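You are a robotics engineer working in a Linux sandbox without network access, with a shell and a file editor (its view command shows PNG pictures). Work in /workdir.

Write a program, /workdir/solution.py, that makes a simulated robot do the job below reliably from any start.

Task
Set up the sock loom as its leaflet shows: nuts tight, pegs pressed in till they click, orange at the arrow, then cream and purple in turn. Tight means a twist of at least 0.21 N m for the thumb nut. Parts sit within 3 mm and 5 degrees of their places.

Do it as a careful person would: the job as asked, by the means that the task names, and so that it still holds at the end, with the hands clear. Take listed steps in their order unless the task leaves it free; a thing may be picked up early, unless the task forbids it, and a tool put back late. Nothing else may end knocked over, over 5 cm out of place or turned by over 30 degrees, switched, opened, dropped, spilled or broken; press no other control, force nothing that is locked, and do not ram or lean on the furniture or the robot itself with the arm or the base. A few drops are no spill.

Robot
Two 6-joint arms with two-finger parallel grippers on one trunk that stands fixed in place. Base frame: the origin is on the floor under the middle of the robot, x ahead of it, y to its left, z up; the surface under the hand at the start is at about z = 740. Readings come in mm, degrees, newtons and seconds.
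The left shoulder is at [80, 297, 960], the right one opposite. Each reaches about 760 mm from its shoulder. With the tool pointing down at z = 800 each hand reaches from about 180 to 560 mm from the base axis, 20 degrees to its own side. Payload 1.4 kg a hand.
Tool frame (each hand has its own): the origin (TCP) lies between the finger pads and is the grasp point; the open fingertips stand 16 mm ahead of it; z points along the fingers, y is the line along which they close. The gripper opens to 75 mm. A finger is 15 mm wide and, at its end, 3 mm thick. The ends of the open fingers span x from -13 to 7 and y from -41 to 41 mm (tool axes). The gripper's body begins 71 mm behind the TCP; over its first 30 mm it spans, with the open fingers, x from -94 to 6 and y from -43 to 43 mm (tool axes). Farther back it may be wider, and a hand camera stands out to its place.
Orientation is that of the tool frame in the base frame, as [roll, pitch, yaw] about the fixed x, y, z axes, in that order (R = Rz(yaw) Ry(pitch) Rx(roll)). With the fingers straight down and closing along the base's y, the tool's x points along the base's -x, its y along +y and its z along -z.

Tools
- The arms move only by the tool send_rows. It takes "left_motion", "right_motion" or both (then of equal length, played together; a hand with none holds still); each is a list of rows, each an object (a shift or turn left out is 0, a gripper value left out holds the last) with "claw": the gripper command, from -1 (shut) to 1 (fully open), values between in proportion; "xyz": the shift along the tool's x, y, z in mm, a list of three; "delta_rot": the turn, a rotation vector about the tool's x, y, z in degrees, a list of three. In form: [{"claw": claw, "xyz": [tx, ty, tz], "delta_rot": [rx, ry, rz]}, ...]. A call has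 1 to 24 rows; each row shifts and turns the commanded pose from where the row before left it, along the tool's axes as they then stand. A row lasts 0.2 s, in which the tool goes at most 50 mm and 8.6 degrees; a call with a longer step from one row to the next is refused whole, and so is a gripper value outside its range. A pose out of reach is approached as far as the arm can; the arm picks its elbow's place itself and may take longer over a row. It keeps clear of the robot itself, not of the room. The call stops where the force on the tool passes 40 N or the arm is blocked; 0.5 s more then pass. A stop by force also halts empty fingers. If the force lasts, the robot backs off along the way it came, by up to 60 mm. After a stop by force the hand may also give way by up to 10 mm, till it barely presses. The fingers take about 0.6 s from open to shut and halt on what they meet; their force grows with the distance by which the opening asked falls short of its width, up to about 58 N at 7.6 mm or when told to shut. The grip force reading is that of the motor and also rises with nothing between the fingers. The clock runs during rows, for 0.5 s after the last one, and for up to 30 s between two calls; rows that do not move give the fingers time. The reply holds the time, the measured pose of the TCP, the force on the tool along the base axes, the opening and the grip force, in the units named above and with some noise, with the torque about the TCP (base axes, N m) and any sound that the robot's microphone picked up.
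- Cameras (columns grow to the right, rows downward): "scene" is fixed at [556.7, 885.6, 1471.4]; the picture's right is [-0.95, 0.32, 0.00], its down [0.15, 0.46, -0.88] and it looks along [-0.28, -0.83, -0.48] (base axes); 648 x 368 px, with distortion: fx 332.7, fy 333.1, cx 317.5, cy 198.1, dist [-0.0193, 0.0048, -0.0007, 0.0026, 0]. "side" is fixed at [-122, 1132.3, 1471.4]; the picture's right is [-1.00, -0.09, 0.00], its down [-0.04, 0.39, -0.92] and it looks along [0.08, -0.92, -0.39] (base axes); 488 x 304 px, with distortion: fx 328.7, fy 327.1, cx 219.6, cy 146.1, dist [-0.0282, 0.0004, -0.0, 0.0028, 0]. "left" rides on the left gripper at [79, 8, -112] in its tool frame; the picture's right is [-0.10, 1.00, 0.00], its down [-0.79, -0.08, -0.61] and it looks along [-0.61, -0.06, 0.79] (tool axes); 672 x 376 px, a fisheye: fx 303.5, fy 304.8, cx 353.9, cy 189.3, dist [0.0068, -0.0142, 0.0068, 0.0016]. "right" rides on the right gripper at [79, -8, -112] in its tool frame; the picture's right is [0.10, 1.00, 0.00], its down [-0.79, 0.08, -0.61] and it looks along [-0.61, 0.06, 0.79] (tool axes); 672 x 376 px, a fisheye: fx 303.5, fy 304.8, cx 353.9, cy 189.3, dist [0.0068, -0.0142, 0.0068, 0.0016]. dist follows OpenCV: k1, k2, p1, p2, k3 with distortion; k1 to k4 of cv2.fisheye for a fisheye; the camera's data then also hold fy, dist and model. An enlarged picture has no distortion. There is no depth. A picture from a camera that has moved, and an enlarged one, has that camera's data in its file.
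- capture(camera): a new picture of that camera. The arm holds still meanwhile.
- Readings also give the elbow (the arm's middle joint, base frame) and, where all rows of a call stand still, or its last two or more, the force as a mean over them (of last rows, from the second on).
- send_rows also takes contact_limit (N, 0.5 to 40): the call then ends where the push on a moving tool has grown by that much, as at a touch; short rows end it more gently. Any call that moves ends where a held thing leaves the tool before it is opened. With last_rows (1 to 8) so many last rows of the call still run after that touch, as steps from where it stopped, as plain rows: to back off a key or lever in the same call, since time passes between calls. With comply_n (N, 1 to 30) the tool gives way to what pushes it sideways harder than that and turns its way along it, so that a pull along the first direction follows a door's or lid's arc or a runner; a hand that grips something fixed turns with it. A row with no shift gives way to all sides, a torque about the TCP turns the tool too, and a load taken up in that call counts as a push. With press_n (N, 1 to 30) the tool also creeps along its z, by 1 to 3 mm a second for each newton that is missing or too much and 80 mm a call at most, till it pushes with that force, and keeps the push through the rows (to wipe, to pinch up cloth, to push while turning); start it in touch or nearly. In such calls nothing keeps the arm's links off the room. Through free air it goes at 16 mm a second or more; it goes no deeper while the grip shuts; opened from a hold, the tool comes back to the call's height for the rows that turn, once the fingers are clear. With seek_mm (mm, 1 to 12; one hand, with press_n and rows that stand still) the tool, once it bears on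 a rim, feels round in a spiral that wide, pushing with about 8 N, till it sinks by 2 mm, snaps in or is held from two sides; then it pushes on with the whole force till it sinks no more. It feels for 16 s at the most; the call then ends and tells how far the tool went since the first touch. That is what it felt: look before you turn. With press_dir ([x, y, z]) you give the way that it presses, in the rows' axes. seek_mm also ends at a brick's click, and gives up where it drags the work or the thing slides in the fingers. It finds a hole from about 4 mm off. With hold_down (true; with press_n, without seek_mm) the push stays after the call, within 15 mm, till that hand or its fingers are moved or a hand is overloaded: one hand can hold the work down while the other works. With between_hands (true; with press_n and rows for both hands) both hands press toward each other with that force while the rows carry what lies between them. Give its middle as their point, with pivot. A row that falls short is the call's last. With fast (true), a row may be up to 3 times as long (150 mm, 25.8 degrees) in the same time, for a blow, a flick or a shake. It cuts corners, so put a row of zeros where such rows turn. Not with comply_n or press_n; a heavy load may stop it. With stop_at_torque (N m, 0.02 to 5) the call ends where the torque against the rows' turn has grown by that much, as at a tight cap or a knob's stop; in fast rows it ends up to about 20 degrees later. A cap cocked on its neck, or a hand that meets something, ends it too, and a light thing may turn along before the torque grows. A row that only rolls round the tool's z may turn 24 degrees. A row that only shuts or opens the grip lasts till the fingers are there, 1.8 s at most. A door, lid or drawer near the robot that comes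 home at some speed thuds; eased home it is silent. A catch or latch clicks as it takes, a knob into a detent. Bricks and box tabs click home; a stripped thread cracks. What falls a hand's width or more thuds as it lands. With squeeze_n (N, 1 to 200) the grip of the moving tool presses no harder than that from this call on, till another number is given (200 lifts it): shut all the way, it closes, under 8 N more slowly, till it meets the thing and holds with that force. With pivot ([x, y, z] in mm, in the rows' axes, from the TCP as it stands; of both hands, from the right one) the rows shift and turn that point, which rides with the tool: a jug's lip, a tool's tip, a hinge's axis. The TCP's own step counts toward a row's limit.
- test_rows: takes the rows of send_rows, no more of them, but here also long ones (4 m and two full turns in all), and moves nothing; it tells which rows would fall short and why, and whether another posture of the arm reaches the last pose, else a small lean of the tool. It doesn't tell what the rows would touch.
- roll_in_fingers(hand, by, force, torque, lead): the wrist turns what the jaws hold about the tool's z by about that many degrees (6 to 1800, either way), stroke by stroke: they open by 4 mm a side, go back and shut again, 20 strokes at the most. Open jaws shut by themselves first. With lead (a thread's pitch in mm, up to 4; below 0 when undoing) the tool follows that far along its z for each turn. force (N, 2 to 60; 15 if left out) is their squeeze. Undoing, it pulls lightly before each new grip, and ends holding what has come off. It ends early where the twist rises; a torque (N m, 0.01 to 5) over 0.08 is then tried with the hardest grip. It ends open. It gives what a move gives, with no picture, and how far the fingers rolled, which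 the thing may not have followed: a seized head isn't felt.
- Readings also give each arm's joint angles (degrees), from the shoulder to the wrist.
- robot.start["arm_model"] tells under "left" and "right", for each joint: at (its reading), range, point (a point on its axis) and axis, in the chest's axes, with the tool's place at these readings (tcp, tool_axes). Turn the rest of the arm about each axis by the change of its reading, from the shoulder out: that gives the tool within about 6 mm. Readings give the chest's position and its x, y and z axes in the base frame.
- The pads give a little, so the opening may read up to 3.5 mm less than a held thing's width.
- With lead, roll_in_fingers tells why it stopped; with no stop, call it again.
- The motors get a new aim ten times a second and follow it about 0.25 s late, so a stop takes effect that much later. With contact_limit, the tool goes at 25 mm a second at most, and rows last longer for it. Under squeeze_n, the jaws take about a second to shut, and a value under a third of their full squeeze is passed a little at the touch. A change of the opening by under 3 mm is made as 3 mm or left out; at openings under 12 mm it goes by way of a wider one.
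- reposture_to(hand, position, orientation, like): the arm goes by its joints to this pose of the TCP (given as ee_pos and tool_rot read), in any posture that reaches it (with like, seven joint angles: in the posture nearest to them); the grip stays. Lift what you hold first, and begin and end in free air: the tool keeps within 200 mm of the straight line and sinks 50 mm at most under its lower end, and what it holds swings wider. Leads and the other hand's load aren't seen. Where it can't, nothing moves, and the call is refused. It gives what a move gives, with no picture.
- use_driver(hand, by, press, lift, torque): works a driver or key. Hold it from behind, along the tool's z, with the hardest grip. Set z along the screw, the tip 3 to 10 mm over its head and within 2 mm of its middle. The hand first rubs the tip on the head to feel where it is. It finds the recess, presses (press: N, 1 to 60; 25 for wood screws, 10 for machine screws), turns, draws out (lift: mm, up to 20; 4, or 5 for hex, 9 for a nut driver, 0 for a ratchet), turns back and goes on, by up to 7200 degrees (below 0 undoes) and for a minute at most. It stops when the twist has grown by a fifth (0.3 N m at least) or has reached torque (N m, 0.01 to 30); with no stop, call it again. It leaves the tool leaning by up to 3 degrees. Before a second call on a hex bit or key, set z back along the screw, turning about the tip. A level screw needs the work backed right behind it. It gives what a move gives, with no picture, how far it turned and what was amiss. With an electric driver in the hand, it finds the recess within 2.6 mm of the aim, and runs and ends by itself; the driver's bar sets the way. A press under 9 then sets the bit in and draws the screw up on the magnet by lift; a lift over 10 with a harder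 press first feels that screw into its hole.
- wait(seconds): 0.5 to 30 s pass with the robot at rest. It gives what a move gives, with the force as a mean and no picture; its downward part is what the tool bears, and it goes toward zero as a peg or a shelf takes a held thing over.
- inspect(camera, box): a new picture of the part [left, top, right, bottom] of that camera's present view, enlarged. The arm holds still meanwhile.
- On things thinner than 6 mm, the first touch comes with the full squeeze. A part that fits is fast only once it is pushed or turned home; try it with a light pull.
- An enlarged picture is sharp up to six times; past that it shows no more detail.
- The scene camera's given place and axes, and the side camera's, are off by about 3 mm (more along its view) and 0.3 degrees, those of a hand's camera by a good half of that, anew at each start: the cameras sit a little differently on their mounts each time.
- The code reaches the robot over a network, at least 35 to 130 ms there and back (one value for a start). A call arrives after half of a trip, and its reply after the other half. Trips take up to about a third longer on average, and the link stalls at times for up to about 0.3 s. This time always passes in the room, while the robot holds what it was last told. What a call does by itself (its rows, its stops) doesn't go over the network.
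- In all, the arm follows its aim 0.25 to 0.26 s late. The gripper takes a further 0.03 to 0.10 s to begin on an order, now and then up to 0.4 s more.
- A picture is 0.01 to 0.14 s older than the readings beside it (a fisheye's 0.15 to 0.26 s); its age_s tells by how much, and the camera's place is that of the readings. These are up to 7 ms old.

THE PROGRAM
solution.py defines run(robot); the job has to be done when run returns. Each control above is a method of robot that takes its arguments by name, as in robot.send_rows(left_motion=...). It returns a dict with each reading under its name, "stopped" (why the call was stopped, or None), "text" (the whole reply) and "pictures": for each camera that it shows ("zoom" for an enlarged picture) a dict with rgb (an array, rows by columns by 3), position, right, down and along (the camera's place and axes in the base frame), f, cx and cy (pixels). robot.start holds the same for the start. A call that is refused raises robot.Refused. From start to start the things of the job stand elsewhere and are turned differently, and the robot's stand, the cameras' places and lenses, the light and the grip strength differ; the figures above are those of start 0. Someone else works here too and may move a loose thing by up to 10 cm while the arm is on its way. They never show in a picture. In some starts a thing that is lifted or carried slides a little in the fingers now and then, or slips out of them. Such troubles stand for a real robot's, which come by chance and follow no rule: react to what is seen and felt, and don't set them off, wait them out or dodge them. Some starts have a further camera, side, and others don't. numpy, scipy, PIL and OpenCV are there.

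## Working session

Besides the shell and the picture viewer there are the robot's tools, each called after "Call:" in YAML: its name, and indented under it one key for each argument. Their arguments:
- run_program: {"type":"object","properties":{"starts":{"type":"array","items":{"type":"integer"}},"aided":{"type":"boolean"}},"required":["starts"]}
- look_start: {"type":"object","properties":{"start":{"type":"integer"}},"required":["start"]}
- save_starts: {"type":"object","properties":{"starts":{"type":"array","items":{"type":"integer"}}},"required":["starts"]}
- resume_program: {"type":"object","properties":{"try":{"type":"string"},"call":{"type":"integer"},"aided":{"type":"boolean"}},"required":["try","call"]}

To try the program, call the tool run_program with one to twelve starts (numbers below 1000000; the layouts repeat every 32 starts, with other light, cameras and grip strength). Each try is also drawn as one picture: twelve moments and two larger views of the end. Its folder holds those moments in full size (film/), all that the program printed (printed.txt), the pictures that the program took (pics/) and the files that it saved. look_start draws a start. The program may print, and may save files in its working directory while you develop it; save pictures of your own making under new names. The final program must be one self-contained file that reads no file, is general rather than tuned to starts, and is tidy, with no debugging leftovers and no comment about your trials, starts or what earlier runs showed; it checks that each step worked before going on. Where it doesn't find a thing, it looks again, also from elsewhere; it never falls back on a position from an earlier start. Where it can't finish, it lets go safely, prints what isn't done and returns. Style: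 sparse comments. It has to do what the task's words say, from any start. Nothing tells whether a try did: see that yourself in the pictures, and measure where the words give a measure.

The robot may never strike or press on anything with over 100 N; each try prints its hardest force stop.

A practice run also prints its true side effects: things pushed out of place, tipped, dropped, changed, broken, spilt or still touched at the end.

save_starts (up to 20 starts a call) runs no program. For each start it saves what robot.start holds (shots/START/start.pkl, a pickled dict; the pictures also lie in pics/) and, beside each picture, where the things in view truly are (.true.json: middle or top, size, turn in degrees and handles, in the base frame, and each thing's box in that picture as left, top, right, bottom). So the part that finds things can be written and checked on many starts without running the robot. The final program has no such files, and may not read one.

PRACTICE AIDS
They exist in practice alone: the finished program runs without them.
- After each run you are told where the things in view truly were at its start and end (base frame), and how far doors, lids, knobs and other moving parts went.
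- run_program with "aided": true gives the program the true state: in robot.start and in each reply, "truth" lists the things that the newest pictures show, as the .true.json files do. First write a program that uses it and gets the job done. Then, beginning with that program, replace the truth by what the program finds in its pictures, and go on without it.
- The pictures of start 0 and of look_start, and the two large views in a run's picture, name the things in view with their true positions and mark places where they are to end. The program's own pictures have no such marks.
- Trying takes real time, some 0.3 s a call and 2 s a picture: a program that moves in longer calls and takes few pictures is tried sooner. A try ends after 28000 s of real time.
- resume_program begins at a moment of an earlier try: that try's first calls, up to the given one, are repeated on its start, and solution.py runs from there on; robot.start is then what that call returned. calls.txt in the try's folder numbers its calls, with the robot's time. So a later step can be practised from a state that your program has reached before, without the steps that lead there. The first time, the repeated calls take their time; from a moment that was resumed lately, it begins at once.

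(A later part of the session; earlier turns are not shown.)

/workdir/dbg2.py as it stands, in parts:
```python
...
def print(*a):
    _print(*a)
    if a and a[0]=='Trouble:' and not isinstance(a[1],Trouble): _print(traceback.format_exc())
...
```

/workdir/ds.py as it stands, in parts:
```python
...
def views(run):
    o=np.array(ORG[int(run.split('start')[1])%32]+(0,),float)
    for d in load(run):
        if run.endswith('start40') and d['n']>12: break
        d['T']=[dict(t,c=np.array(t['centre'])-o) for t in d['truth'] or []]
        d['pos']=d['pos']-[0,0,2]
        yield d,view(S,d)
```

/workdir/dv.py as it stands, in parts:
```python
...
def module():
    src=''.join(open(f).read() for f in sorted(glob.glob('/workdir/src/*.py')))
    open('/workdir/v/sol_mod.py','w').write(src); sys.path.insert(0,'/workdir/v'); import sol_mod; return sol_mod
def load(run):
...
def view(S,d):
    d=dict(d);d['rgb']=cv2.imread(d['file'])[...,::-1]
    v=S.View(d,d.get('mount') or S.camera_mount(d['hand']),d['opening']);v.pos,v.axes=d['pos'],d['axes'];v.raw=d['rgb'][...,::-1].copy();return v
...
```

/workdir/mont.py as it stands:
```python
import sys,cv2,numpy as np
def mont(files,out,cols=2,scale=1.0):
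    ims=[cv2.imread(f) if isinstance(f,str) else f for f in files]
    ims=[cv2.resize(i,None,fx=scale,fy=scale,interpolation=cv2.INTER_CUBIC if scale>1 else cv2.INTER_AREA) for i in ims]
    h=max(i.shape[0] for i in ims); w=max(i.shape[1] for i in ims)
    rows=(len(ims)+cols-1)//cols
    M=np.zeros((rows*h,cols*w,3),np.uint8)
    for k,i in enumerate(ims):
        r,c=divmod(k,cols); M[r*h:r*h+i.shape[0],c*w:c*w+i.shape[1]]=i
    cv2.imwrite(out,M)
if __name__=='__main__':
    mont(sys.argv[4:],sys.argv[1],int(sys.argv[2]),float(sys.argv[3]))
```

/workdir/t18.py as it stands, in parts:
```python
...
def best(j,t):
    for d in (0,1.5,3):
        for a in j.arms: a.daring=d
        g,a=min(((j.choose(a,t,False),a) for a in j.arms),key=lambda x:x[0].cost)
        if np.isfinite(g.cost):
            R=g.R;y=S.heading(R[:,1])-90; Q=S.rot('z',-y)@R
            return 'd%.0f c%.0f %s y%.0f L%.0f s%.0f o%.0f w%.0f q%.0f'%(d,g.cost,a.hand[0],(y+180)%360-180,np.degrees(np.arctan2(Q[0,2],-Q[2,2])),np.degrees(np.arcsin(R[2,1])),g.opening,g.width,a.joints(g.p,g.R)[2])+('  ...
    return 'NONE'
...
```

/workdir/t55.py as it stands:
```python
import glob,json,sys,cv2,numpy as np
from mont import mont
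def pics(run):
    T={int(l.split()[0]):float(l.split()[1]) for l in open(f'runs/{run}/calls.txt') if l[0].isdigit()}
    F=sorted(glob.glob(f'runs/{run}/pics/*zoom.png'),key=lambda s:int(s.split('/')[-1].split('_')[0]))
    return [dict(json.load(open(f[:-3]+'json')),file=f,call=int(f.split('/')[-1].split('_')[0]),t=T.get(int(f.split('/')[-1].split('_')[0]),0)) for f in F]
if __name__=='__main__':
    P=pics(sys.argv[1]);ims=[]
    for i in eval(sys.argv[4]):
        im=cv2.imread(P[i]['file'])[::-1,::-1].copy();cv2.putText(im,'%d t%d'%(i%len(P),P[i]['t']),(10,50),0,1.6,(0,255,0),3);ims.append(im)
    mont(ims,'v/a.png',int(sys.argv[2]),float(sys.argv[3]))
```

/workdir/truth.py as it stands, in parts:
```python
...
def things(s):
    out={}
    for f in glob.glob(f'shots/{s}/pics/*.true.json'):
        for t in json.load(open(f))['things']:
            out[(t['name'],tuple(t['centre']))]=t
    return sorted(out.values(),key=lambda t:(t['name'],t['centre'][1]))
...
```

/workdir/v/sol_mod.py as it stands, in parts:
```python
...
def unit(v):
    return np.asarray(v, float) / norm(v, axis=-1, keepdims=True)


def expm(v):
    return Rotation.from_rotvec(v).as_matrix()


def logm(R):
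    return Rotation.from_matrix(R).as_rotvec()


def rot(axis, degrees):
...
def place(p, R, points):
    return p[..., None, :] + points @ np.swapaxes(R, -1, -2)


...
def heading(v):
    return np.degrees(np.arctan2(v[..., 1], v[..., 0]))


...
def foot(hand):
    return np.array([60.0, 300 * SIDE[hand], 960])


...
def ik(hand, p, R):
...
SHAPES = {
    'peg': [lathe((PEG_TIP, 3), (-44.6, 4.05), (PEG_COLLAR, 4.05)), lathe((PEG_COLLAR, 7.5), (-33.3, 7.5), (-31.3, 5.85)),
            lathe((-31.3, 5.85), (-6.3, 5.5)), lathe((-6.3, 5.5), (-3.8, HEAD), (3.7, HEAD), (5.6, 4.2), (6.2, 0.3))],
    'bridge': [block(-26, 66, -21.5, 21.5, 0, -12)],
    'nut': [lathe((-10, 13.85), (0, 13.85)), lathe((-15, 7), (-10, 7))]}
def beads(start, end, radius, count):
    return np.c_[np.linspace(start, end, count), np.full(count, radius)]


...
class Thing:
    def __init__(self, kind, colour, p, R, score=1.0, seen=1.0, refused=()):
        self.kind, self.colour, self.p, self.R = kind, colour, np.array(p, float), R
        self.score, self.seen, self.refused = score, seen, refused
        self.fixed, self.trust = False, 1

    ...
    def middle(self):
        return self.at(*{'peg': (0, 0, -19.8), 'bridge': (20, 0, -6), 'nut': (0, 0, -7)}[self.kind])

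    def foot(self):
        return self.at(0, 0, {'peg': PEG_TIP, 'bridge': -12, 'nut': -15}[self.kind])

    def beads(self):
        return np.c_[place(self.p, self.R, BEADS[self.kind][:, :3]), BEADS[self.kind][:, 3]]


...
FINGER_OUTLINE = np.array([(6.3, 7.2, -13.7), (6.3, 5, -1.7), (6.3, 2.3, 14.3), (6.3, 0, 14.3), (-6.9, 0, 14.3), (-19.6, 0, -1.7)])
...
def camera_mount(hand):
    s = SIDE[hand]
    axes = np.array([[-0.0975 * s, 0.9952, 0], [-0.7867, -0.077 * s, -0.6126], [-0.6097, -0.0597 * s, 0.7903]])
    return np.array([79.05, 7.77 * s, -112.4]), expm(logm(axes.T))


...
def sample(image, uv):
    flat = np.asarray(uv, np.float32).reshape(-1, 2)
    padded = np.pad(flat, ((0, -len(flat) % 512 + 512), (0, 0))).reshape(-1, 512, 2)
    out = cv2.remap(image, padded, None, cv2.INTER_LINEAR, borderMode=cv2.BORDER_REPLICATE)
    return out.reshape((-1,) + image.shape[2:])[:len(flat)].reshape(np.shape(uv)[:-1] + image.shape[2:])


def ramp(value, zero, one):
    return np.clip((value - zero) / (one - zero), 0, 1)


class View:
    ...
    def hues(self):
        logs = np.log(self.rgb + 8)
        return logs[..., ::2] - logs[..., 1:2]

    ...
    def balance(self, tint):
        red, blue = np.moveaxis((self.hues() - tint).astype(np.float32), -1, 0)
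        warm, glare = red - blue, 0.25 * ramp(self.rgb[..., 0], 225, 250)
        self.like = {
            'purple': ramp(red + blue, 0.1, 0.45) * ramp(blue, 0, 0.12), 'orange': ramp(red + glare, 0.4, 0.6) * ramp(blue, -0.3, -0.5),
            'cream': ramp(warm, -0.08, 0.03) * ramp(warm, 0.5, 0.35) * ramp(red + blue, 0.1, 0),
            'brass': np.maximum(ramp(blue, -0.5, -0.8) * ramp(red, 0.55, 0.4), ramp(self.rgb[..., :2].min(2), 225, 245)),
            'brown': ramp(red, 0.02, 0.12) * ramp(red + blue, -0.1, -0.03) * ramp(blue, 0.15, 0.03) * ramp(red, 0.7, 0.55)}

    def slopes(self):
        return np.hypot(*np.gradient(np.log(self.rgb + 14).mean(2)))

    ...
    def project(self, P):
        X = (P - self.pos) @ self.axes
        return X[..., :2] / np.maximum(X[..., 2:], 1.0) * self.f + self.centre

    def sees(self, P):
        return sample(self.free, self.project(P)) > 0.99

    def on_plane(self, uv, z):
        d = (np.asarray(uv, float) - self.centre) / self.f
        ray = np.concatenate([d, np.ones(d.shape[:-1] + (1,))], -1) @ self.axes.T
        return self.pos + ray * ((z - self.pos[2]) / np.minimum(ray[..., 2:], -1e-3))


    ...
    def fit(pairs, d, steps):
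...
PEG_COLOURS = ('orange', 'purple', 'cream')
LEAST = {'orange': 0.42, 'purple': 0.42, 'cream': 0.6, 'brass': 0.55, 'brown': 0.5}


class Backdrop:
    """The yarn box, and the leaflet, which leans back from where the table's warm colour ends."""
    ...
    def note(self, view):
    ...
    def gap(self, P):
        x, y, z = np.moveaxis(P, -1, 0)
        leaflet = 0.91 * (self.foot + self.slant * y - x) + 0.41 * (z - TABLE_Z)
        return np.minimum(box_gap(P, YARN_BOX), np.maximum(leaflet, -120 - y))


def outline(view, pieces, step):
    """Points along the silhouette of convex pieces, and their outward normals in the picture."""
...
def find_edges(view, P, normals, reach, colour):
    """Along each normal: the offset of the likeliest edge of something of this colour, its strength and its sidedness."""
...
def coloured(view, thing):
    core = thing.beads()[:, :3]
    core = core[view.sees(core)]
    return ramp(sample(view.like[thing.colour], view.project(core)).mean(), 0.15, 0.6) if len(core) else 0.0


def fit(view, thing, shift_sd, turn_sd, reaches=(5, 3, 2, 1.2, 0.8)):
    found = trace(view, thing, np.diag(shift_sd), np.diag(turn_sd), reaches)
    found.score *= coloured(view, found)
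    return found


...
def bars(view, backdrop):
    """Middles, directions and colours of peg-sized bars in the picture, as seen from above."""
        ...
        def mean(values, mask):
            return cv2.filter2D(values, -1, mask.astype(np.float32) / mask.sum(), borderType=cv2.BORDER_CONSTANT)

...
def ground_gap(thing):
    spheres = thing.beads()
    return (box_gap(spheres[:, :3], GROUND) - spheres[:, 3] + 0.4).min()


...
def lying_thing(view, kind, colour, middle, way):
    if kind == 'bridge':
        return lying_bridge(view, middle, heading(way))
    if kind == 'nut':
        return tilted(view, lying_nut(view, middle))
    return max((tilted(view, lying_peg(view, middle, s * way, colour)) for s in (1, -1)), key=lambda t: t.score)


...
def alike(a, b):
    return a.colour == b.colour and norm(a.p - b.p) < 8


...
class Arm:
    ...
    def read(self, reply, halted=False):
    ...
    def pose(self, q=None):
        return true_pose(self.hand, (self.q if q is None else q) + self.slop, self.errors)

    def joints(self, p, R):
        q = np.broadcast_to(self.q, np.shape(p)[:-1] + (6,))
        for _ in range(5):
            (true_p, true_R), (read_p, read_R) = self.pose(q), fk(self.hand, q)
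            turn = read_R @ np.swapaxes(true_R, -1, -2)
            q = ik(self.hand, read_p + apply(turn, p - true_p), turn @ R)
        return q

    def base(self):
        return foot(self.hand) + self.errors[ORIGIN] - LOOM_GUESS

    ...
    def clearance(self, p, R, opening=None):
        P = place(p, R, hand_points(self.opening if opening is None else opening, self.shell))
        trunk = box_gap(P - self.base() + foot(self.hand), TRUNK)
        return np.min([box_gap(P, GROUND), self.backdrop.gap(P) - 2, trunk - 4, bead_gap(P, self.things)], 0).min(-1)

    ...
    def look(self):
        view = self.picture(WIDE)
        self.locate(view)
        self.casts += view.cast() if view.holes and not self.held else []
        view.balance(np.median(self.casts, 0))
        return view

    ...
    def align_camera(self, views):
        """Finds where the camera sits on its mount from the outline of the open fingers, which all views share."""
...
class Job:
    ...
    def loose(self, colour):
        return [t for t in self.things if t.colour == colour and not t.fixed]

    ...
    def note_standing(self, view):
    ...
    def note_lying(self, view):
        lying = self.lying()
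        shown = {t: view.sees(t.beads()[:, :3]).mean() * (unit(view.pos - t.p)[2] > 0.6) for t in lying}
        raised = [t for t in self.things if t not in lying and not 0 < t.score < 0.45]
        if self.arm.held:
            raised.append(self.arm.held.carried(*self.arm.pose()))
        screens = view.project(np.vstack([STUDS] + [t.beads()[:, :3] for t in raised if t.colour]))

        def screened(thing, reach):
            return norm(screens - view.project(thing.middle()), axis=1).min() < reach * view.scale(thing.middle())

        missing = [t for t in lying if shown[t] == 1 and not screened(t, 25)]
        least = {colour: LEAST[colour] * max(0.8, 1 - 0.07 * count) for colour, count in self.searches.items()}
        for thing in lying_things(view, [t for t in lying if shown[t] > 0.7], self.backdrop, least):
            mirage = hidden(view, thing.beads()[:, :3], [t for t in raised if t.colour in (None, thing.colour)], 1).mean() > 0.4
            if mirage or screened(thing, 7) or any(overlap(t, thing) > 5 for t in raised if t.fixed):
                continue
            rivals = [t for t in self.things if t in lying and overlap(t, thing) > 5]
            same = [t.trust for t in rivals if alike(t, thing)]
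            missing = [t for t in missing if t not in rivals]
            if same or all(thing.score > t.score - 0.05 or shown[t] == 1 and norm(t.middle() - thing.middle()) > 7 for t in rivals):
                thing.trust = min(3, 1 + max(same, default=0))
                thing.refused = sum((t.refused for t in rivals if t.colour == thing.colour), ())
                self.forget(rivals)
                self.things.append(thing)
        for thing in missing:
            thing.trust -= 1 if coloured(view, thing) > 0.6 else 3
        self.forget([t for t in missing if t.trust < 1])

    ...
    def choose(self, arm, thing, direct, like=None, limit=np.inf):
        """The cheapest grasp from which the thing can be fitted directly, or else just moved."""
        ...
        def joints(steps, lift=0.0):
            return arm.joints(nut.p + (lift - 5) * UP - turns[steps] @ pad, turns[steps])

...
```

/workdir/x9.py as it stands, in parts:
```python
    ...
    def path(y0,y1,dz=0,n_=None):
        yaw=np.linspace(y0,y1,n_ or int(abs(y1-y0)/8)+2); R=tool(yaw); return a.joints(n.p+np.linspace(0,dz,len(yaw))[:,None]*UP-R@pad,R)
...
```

View /workdir/v/a.png

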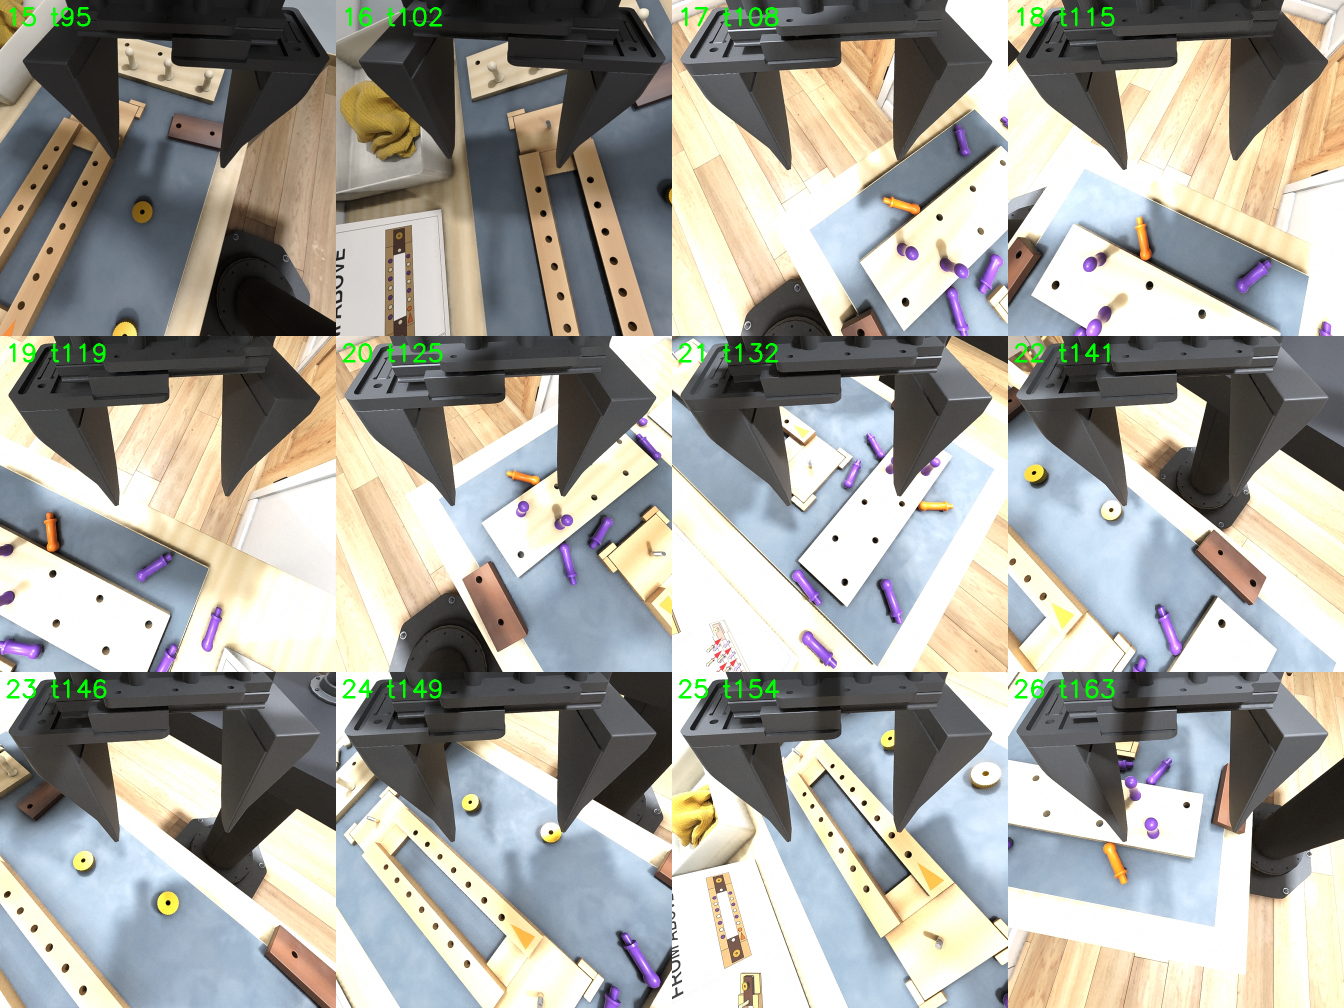

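```bash
cd /workdir && cat > t56.py <<'E'
# rebuild views.pkl for a clean run from its pictures
import sys,pickle,glob,types,json,cv2,numpy as np
sys.path.insert(0,'v');import sol_mod as S
from t55 import pics
start=pickle.load(open(sorted(glob.glob('shots/*/start.pkl'))[0],'rb'))
run=sys.argv[1];P=pics(run);job=S.Job(types.SimpleNamespace(start=start))
if len(sys.argv)>2: P=P[:int(sys.argv[2])]
S.SLOP=np.array([.2,.1,.1,.1,.2,.2])
side=np.vstack([np.linspace(a,b,12)[1:-1] for a,b in zip(S.FINGER_OUTLINE,S.FINGER_OUTLINE[1:])])
out=open(f'runs/{run}/views.pkl','wb')
for n,d in enumerate(P):
    if abs(d['f']-P[0]['f'])>25: continue
    d['rgb']=cv2.imread(d['file'])[...,::-1]
    v=S.View(d,S.camera_mount('left'),75);e=v.slopes();e=cv2.dilate((e/(e+.1)).astype(np.float32),np.ones((5,5),np.uint8));best=(-1,)
    for arm in job.arms:
        v.pos,v.axes=arm.mount
        for o in range(0,76,1):
            pts=side+[0,o/2,0];pts=np.vstack([pts,pts*[1,-1,1]])
            s=S.sample(e,v.project(pts)).mean()
            if s>best[0]: best=(s,arm,o)
    s,arm,o=best
    m=S.camera_mount(arm.hand);A=S.expm(S.logm(np.array([d['right'],d['down'],d['along']]).T));R=A@m[1].T;p=np.array(d['position'])-R@m[0]
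    arm.q=arm.motor=arm.cmd=S.ik(arm.hand,p,R);arm.opening=o
    arm.picture=lambda box:S.View(d,arm.mount,o)
    v=arm.look()
    arm.vs=getattr(arm,'vs',[])+[v]*(len(getattr(arm,'vs',[]))<5)
    if len(arm.vs)==4: arm.opening=75;arm.align_camera(arm.vs)
    pickle.dump(dict(n=n,tag='t%d'%d['t'],t=d['t'],hand=arm.hand,f=d['f'],cx=d['cx'],cy=d['cy'],pos=v.pos,axes=v.axes,tool=arm.pose(),opening=o,holes=v.holes,tint=np.median(arm.casts,0),mount=arm.mount,things=[],held=None,cov=v.cov),out)
    if n<30: print(n,arm.hand,o,'%.2f'%s,v.holes,np.median(arm.casts,0).round(2),end=' | ')
    del d['rgb']
E
python3 -c "import dv;dv.module()"; time python3 t56.py 045_start28
cat > t57.py <<'E'
import dv,numpy as np,cv2
from mont import mont
np.set_printoptions(precision=2,suppress=True,linewidth=150)
S=dv.module();V=dv.load('045_start28');mid=np.array([-75,362,758.]);ims=[]
for d in V[:75]:
    v=dv.view(S,d)
    if v.raw.shape[0]<600 or not v.sees(mid) or S.unit(v.pos-mid)[2]<.6: continue
    v.balance(d['tint'])
    t=S.lying_thing(v,'peg','orange',mid,S.rot('z',130)[:,0])
    uv=v.project(t.beads()[:,:3])
    print(d['n'],d['hand'],'score %.2f col %.2f'%(t.score,S.coloured(v,t)),np.median(S.sample(v.rgb,uv),0).round(),np.median(S.sample(v.hues(),uv),0)-d['tint'],[c for _,_,c in S.bars(v,S.Backdrop())].count('orange'))
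E
python3 t57.py; python3 t55.py 045_start28 4 0.5 "list(range(-60,0,5))"
```

```text
0 left 69 0.57 19 [-0.    0.02] | 1 left 69 0.59 12 [-0.    0.04] | 2 left 70 0.53 7 [-0.    0.04] | 3 right 67 0.53 0 [0. 0.] | 4 right 71 0.67 0 [0. 0.] | 5 right 72 0.59 15 [0.   0.02] | 6 right 74 0.59 12 [0.01 0.04] | 7 right 75 0.67 4 [0.01 0.04] | 8 right 75 0.83 0 [0.01 0.04] | 9 right 75 0.77 0 [0.01 0.04] | 10 right 74 0.75 0 [0.01 0.04] | 11 right 75 0.79 3 [0.01 0.04] | 12 right 75 0.83 0 [0.01 0.04] | 13 right 75 0.81 6 [0.01 0.04] | 14 right 75 0.60 8 [0.01 0.04] | 15 right 75 0.77 14 [0.01 0.04] | 16 right 75 0.78 13 [0.01 0.04] | 17 left 70 0.60 5 [-0.    0.04] | 18 left 75 0.81 3 [-0.    0.04] | 19 left 75 0.80 5 [0.   0.04] | 20 left 74 0.81 3 [-0.    0.04] | 21 left 74 0.77 6 [0.   0.04] | 22 left 74 0.69 3 [0.   0.04] | 23 left 74 0.78 6 [0.   0.04] | 24 left 75 0.78 15 [0.   0.04] | 25 left 75 0.78 14 [0.   0.04] | 26 left 75 0.75 4 [-0.    0.04] | 27 left 75 0.76 0 [-0.    0.04] | 28 left 75 0.78 6 [0.   0.04] | 29 left 75 0.70 7 [-0.    0.04] | 0 left score 0.03 col 0.05 [254. 220. 113.] [ 0.14 -0.67] 0
2 left score 0.00 col 0.00 [255. 248. 154.] [ 0.03 -0.5 ] 1
3 right score 0.00 col 0.00 [253. 246. 242.] [-0.  0.] 0
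17 left score 0.01 col 0.03 [254. 221. 100.] [ 0.13 -0.79] 1
18 left score 0.71 col 0.87 [254. 193.  86.] [ 0.26 -0.79] 1
19 left score 0.68 col 1.00 [250. 133.  52.] [ 0.61 -0.9 ] 1
20 left score 0.62 col 0.73 [254. 199. 106.] [ 0.24 -0.66] 1
21 left score 0.00 col 0.00 [255. 249. 129.] [ 0.02 -0.67] 0
26 left score 0.17 col 0.20 [254. 209.  74.] [ 0.19 -1.01] 1
27 left score 0.00 col 0.00 [254. 232.  80.] [ 0.09 -1.04] 1
29 left score 0.33 col 0.81 [254. 189.  66.] [ 0.29 -1.01] 1
30 left score 0.00 col 0.00 [254. 235. 121.] [ 0.08 -0.69] 1
35 left score 0.00 col 0.00 [254. 233. 120.] [ 0.09 -0.64] 1
36 left score 0.68 col 1.00 [254. 177.  73.] [ 0.35 -0.87] 1
37 left score 0.64 col 1.00 [234. 111.  39.] [ 0.69 -1.02] 1
38 left score 0.20 col 0.45 [255. 209.  91.] [ 0.18 -0.74] 1
39 left score 0.00 col 0.00 [255. 250. 135.] [ 0.01 -0.64] 1
68 left score 0.00 col 0.00 [253. 221.  84.] [ 0.14 -0.96] 0
69 left score 0.00 col 0.00 [255. 255. 255.] [ 0.   -0.04] 0
real	0m31.682s
user	0m30.091s
sys	0m1.546s
```

View /workdir/v/a.png

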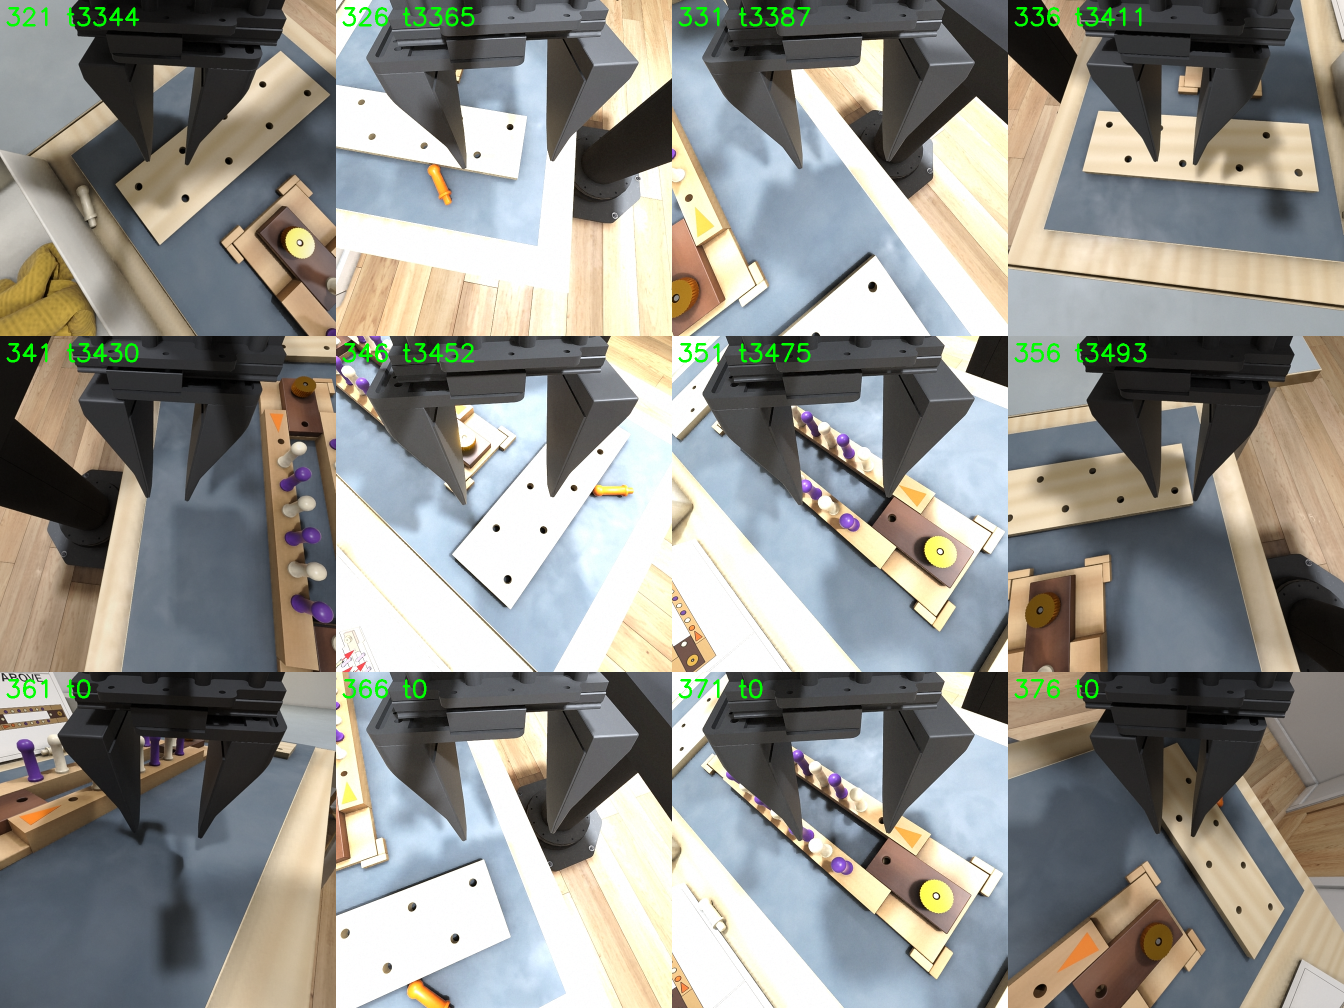

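```bash
cd /workdir && cat > t58.py <<'E'
import dv,numpy as np,cv2,pickle
from mont import mont
np.set_printoptions(precision=0,suppress=True,linewidth=150)
S=dv.module();V=dv.load('045_start28')
N=set();f=open('runs/045_start28/views.pkl','rb')
try:
    while True: N.add(pickle.load(f)['n'])
except EOFError: pass
v=dv.view(S,V[321]);H,W=v.raw.shape[:2]
a,b=(v.on_plane(np.array([W-1-2*x,H-1-2*y]),747) for x,y in ((80,185),(93,227)));mid=(a+b)/2;way=S.unit(a-b);print(mid,S.heading(way),np.linalg.norm(a-b))
ims=[]
for d in V:
    if d['n'] not in N or d['hand']!='right' or S.unit(d['pos']-mid)[2]<.5: continue
    v=dv.view(S,d)
    if not v.sees(mid): continue
    v.balance(d['tint'])
    t=S.lying_thing(v,'peg','cream',mid,way)
    B=[m for m,_,c in S.bars(v,S.Backdrop()) if np.linalg.norm(v.project(m)-v.project(mid))<25]
    print(d['n'],d['holes'],'el %.2f score %.2f col %.2f'%(S.unit(d['pos']-mid)[2],t.score,S.coloured(v,t)),t.middle(),'gap %.1f g %.1f'%(S.Backdrop().gap(t.middle()),S.ground_gap(t)),len(B))
    u=v.project(mid).astype(int);im=v.raw;S_=S
    im=cv2.copyMakeBorder(im,110,110,110,110,0)[u[1]:u[1]+220,u[0]:u[0]+220][::-1,::-1].copy(); cv2.putText(im,str(d['n']),(5,20),0,.6,(0,0,255),2); ims.append(im)
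mont(ims[:24],'v/a.png',6,1)
E
python3 t58.py
```

```text
[ 160. -345.  747.] -106.26276562121302 53.95880754110848
4 0 el 0.64 score 0.12 col 0.71 [ 161. -345.  747.] gap 11.1 g -0.3 0
7 4 el 0.54 score 0.59 col 1.00 [ 159. -345.  747.] gap 13.1 g -0.3 0
10 0 el 0.96 score 0.37 col 1.00 [ 162. -345.  747.] gap 10.4 g -0.3 3
12 0 el 0.95 score 0.81 col 1.00 [ 157. -342.  747.] gap 14.9 g -0.4 1
14 8 el 0.88 score 0.46 col 1.00 [ 158. -345.  747.] gap 14.3 g -0.3 2
45 0 el 0.90 score 0.81 col 1.00 [ 159. -346.  747.] gap 13.1 g -0.4 2
47 0 el 0.96 score 0.63 col 1.00 [ 159. -344.  747.] gap 13.1 g -0.4 2
49 6 el 0.81 score 0.40 col 1.00 [ 160. -347.  747.] gap 12.0 g -0.3 4
57 0 el 0.92 score 0.80 col 1.00 [ 159. -344.  747.] gap 13.2 g -0.3 2
59 5 el 0.84 score 0.40 col 1.00 [ 159. -345.  747.] gap 12.6 g -0.3 3
100 3 el 0.88 score 0.47 col 1.00 [ 160. -344.  746.] gap 12.2 g -0.4 2
102 4 el 0.80 score 0.60 col 1.00 [ 160. -344.  747.] gap 12.5 g -0.4 2
104 0 el 0.74 score 0.49 col 1.00 [ 158. -346.  747.] gap 13.9 g -0.3 3
105 5 el 0.85 score 0.52 col 1.00 [ 158. -347.  747.] gap 14.5 g -0.3 3
118 4 el 0.79 score 0.50 col 1.00 [ 159. -344.  747.] gap 12.7 g -0.4 1
136 0 el 0.85 score 0.47 col 1.00 [ 159. -344.  747.] gap 12.6 g -0.3 0
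138 4 el 0.78 score 0.61 col 1.00 [ 160. -344.  747.] gap 12.5 g -0.3 3
140 5 el 0.83 score 0.51 col 1.00 [ 159. -344.  747.] gap 12.6 g 0.3 3
152 4 el 0.79 score 0.50 col 1.00 [ 159. -344.  747.] gap 13.0 g -0.3 1
153 3 el 0.93 score 0.42 col 1.00 [ 160. -344.  747.] gap 11.9 g -0.3 2
155 3 el 0.90 score 0.45 col 1.00 [ 160. -344.  747.] gap 12.1 g -0.3 2
246 3 el 0.53 score 0.60 col 1.00 [ 150. -343.  752.] gap 21.6 g -0.3 0
299 0 el 0.92 score 0.59 col 1.00 [ 159. -344.  747.] gap 13.0 g -0.4 1
301 7 el 0.81 score 0.84 col 1.00 [ 159. -344.  747.] gap 12.9 g -0.3 1
302 8 el 0.95 score 0.84 col 1.00 [ 159. -344.  747.] gap 13.1 g -0.3 1
304 0 el 0.80 score 0.47 col 1.00 [ 158. -344.  747.] gap 13.7 g -0.3 4
318 4 el 0.90 score 0.43 col 1.00 [ 160. -344.  747.] gap 12.0 g -0.3 1
321 6 el 0.92 score 0.56 col 1.00 [ 159. -345.  747.] gap 12.7 g -0.4 2
323 4 el 0.84 score 0.37 col 1.00 [ 159. -345.  747.] gap 12.9 g -0.3 3
337 4 el 0.95 score 0.50 col 1.00 [ 160. -344.  747.] gap 11.9 g -0.3 1
353 3 el 0.91 score 0.48 col 1.00 [ 160. -344.  747.] gap 12.5 g -0.4 3
355 7 el 0.91 score 0.82 col 1.00 [ 159. -345.  747.] gap 13.1 g -0.3 1
357 4 el 0.68 score 0.70 col 1.00 [ 159. -345.  747.] gap 13.1 g -0.3 3
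```

View /workdir/v/a.png

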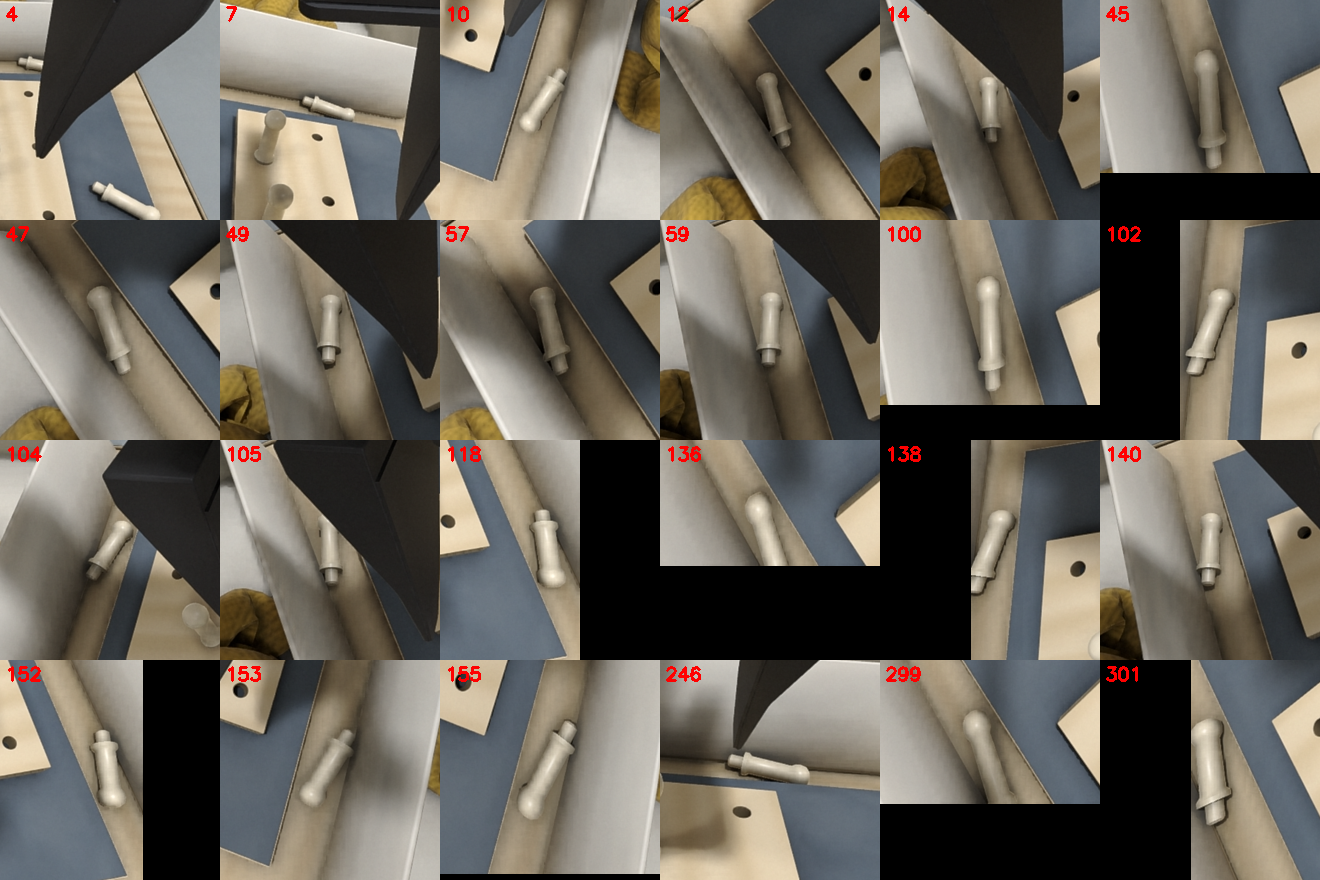

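```bash
cd /workdir && sed -i 's/things=\[\],held=None,cov=v.cov/things=[],held=None,cov=v.cov,errors=arm.errors,q=arm.q,cmd=arm.q,motor=arm.q/' t56.py && python3 t56.py 045_start28 >/dev/null; cat > t59.py <<'E'
import dv,numpy as np,cv2,pickle,types,glob
from mont import mont
np.set_printoptions(precision=1,suppress=True,linewidth=150)
S=dv.module();V=dv.load('045_start28');mid=np.array([159,-344.5,747]);way=S.rot('z',-106)[:,0];ims=[]
for n in (10,49,59,100,140,153,155,302,318,323,337,353):
    d=V[n];v=dv.view(S,d);v.balance(d['tint']);t=S.lying_thing(v,'peg','cream',mid,way)
    if n==302: peg=t
    u=v.project(mid).astype(int);im=cv2.resize(cv2.copyMakeBorder(v.raw,80,80,80,80,0)[u[1]:u[1]+160,u[0]:u[0]+160],None,fx=2,fy=2,interpolation=cv2.INTER_CUBIC)
    P,N=S.outline(v,[S.place(t.p,t.R,s) for s in S.SHAPES['peg']],2.5);o,s,_=S.find_edges(v,P,N,2.0,'cream')
    for q,oo,ss in zip(v.project(P),o,s):
        cv2.circle(im,tuple(((q-u+80.25)*2).astype(int).tolist()),1,(255,0,0) if ss<.5 else (0,255,0) if abs(oo)<.8 else (0,0,255),-1)
    cv2.putText(im,'%d %.2f'%(n,t.score),(5,20),0,.6,(0,0,255),2);ims.append(im)
mont(ims,'v/a.png',4,1)
start=pickle.load(open(sorted(glob.glob('shots/*/start.pkl'))[0],'rb'))
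job=S.Job(types.SimpleNamespace(start=start))
for arm in job.arms:
    d=[x for x in V[:303] if x['hand']==arm.hand][-1]
    arm.errors,arm.q,arm.cmd,arm.motor,arm.opening,arm.mount=d['errors'],d['q'],d['cmd'],d['motor'],d['opening'],d['mount']
job.things[:]=[peg];arm=job.arms[1];print(peg.p,peg.foot(),arm.base())
def deg(R):
    y=S.heading(R[:,1])-90; Q=S.rot('z',-y)@R
    return 'yaw %.0f lean %.0f side %.0f'%((y+180)%360-180,np.degrees(np.arctan2(Q[0,2],-Q[2,2])),np.degrees(np.arcsin(R[2,1])))
for daring in (0,1.5,3,5,8):
    arm.daring=daring;g=job.choose(arm,peg,False);print(daring,g.cost,deg(g.R),g.opening,g.width,arm.joints(g.p,g.R),arm.clearance(g.p,g.R,g.opening))
E
python3 t59.py
```

```text
[ 153.5 -363.5  746.5] [ 166.  -319.4  747.9] [-474.3 -211.2  957.9]
0 10.788213286446762 yaw -8 lean 45 side 2 59.0 51.2 [-13.   68.6  58.1   7.2  85.4  -5.3] 1.2959126907991276
1.5 10.788213286446762 yaw -8 lean 45 side 2 59.0 51.2 [-13.   68.6  58.1   7.2  85.4  -5.3] 1.2959126907991276
3 10.788213286446762 yaw -8 lean 45 side 2 59.0 51.2 [-13.   68.6  58.1   7.2  85.4  -5.3] 1.2959126907991276
5 10.788213286446762 yaw -8 lean 45 side 2 59.0 51.2 [-13.   68.6  58.1   7.2  85.4  -5.3] 1.2959126907991276
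8 10.788213286446762 yaw -8 lean 45 side 2 59.0 51.2 [-13.   68.6  58.1   7.2  85.4  -5.3] 1.2959126907991276
```

View /workdir/v/a.png

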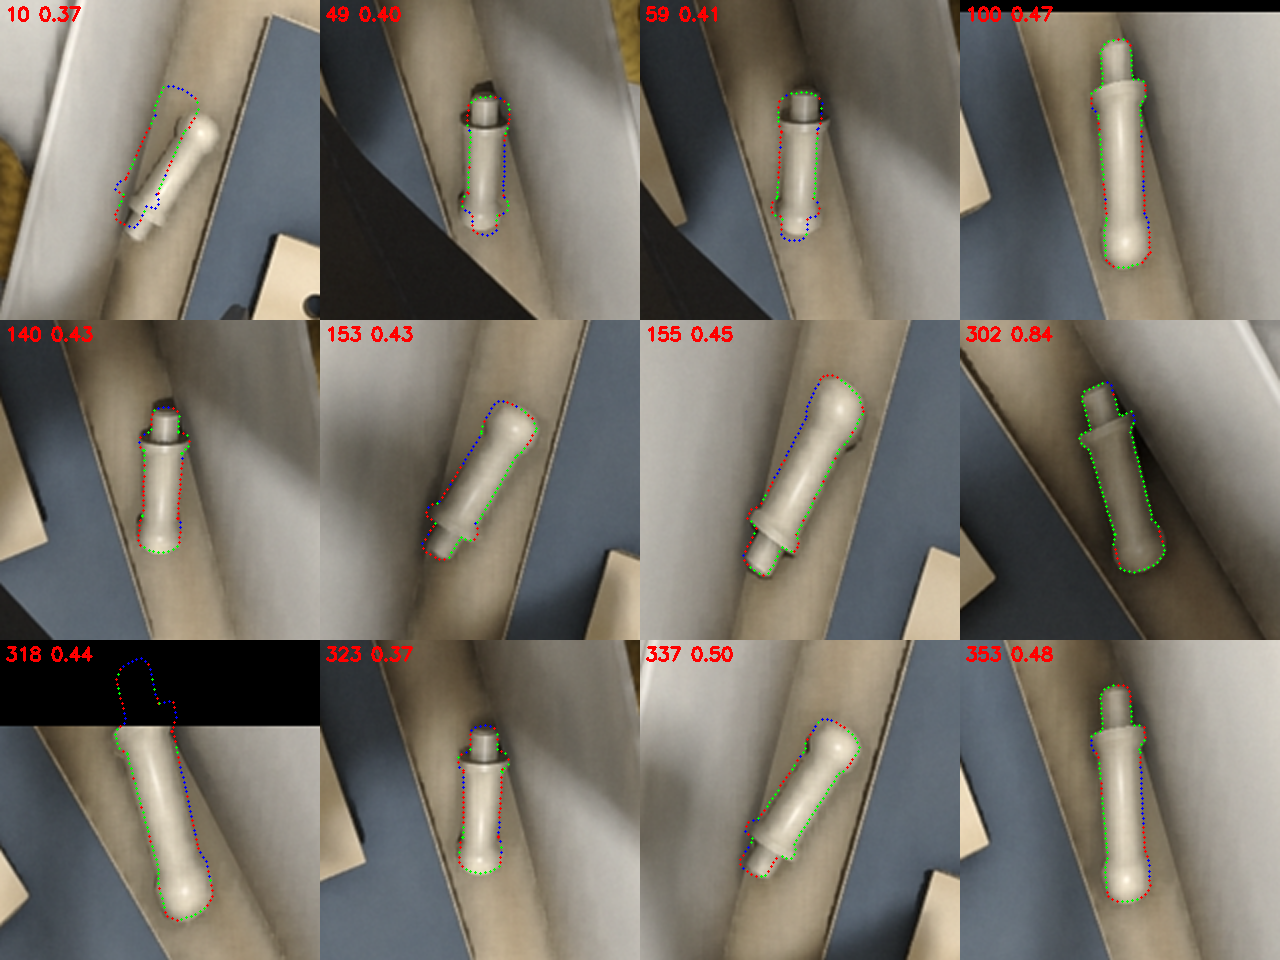

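```bash
cd /workdir && cat old/src_045/*.py > v/sol_old.py && python3 - <<'E'
def sub(f,a,b):
    s=open(f).read(); assert s.count(a)==1,(f,a); open(f,'w').write(s.replace(a,b))
sub('src/c_view.py',"""        warm, glare = red - blue, 0.25 * ramp(self.rgb[..., 0], 225, 250)
""","""        warm, glare = red - blue, ramp(self.rgb[..., 0], 225, 250) * (0.25 + 0.35 * ramp(blue, -0.4, -0.55))
""")
sub('src/b_world.py',"self.fixed, self.trust = False, 1","self.fixed, self.trust, self.plain = False, 1, False")
g='src/g_job.py'
sub(g,"""            same = [t.trust for t in rivals if alike(t, thing)]
""","""            same = [t for t in rivals if alike(t, thing)]
""")
sub(g,"""                thing.trust = min(3, 1 + max(same, default=0))
""","""                thing.trust = min(3, 1 + max([t.trust for t in same], default=0))
                thing.plain = thing.score > 0.75 or any(t.plain for t in same)
""")
sub(g,"""            thing.trust -= 1 if coloured(view, thing) > 0.6 else 3
""","""            if coloured(view, thing) < 0.6:
                thing.trust = 0
            elif not thing.plain or fit(view, thing, (2, 2, 0.4), (1.5, 1.5, 3)).score < FAINT:
                thing.trust -= 1
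""")
sub('src/d_find.py',"""'brass': 0.55, 'brown': 0.5}
""","""'brass': 0.55, 'brown': 0.5}
FAINT = 0.33  # enough to keep something that was once plainly seen
""")
E
cat src/*.py > v/sol_mod.py; cat > t60.py <<'E'
# replay the tracker over the survey views of a run: old against new
import sys,pickle,glob,types,numpy as np,importlib,dv
sys.path.insert(0,'v');S=importlib.import_module(sys.argv[1])
np.set_printoptions(precision=0,suppress=True,linewidth=200)
start=pickle.load(open(sorted(glob.glob('shots/*/start.pkl'))[0],'rb'))
V=dv.load('045_start28')
for span in (range(9,66),range(98,160),range(298,360)):
    job=S.Job(types.SimpleNamespace(start=start));o=c='';cnt=[]
    for n in span:
        d=V[n];v=dv.view(S,d)
        if np.linalg.norm(np.sqrt(np.diag(d['cov'])[:3]))>8 or d['tag']==V[n-1]['tag'] and n<350: continue
        v.balance(d['tint']);v.holes=d['holes']
        if v.holes: job.backdrop.note(v)
        job.note_standing(v);job.note_lying(v)
        o+=str(max([t.trust for t in job.loose('orange') if np.linalg.norm(t.middle()[:2]-[-75,362])<10]+[0]))
        c+=str(max([t.trust for t in job.loose('cream') if np.linalg.norm(t.middle()[:2]-[159,-344])<10]+[0]))
        cnt+=[(n,t.middle(),round(t.score,2),t.trust) for t in job.loose('orange') if np.linalg.norm(t.middle()[:2]-[-75,362])>10]
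    print(sys.argv[1],'orange',o,'\n        cream ',c,{k:len(job.loose(k)) for k in S.PLACES},'ghosts',len(cnt),cnt[:4],flush=True)
E
time (OMP_NUM_THREADS=1 python3 t60.py sol_old > v/o1.txt 2>&1 & OMP_NUM_THREADS=1 python3 t60.py sol_mod > v/o2.txt 2>&1; wait); cat v/o1.txt v/o2.txt | sed 's/np.float64//g; s/array//g'
```

```text
sol_old orange 000000123000000000000000120000000000000000000000000 
        cream  000000000000000000000000000000000112211111111100000 {'brown': 2, 'brass': 2, 'orange': 0, 'purple': 7, 'cream': 7} ghosts 0 []
sol_old orange 00000000000000000000000000000000000000000000012200000000000000 
        cream  00000000000000000000000000000000000000000000000000000000000000 {'brown': 1, 'brass': 0, 'orange': 0, 'purple': 7, 'cream': 7} ghosts 0 []
sol_old orange 00000000010100000000000000000010000000000000000000000000000000 
        cream  00001100000000000000000000000000000000000000000000000000011222 {'brown': 2, 'brass': 0, 'orange': 0, 'purple': 8, 'cream': 9} ghosts 0 []
sol_mod orange 000001233333333333333333333333333333333333333333333 
        cream  000000000000000000000000000000000112222222222222222 {'brown': 2, 'brass': 2, 'orange': 1, 'purple': 7, 'cream': 8} ghosts 0 []
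sol_mod orange 00000000000112222222222222223333333333333333333333333333333333 
        cream  00000000000000000000000000000000000000000000000000000000000000 {'brown': 1, 'brass': 0, 'orange': 1, 'purple': 7, 'cream': 7} ghosts 0 []
sol_mod orange 00000000012333333333333333333333333333333333333333333333333333 
        cream  00001111111111111111111222222222222222222222222222222222233333 {'brown': 2, 'brass': 0, 'orange': 1, 'purple': 8, 'cream': 9} ghosts 0 []
real	3m45.275s
user	7m24.119s
sys	0m1.454s
```

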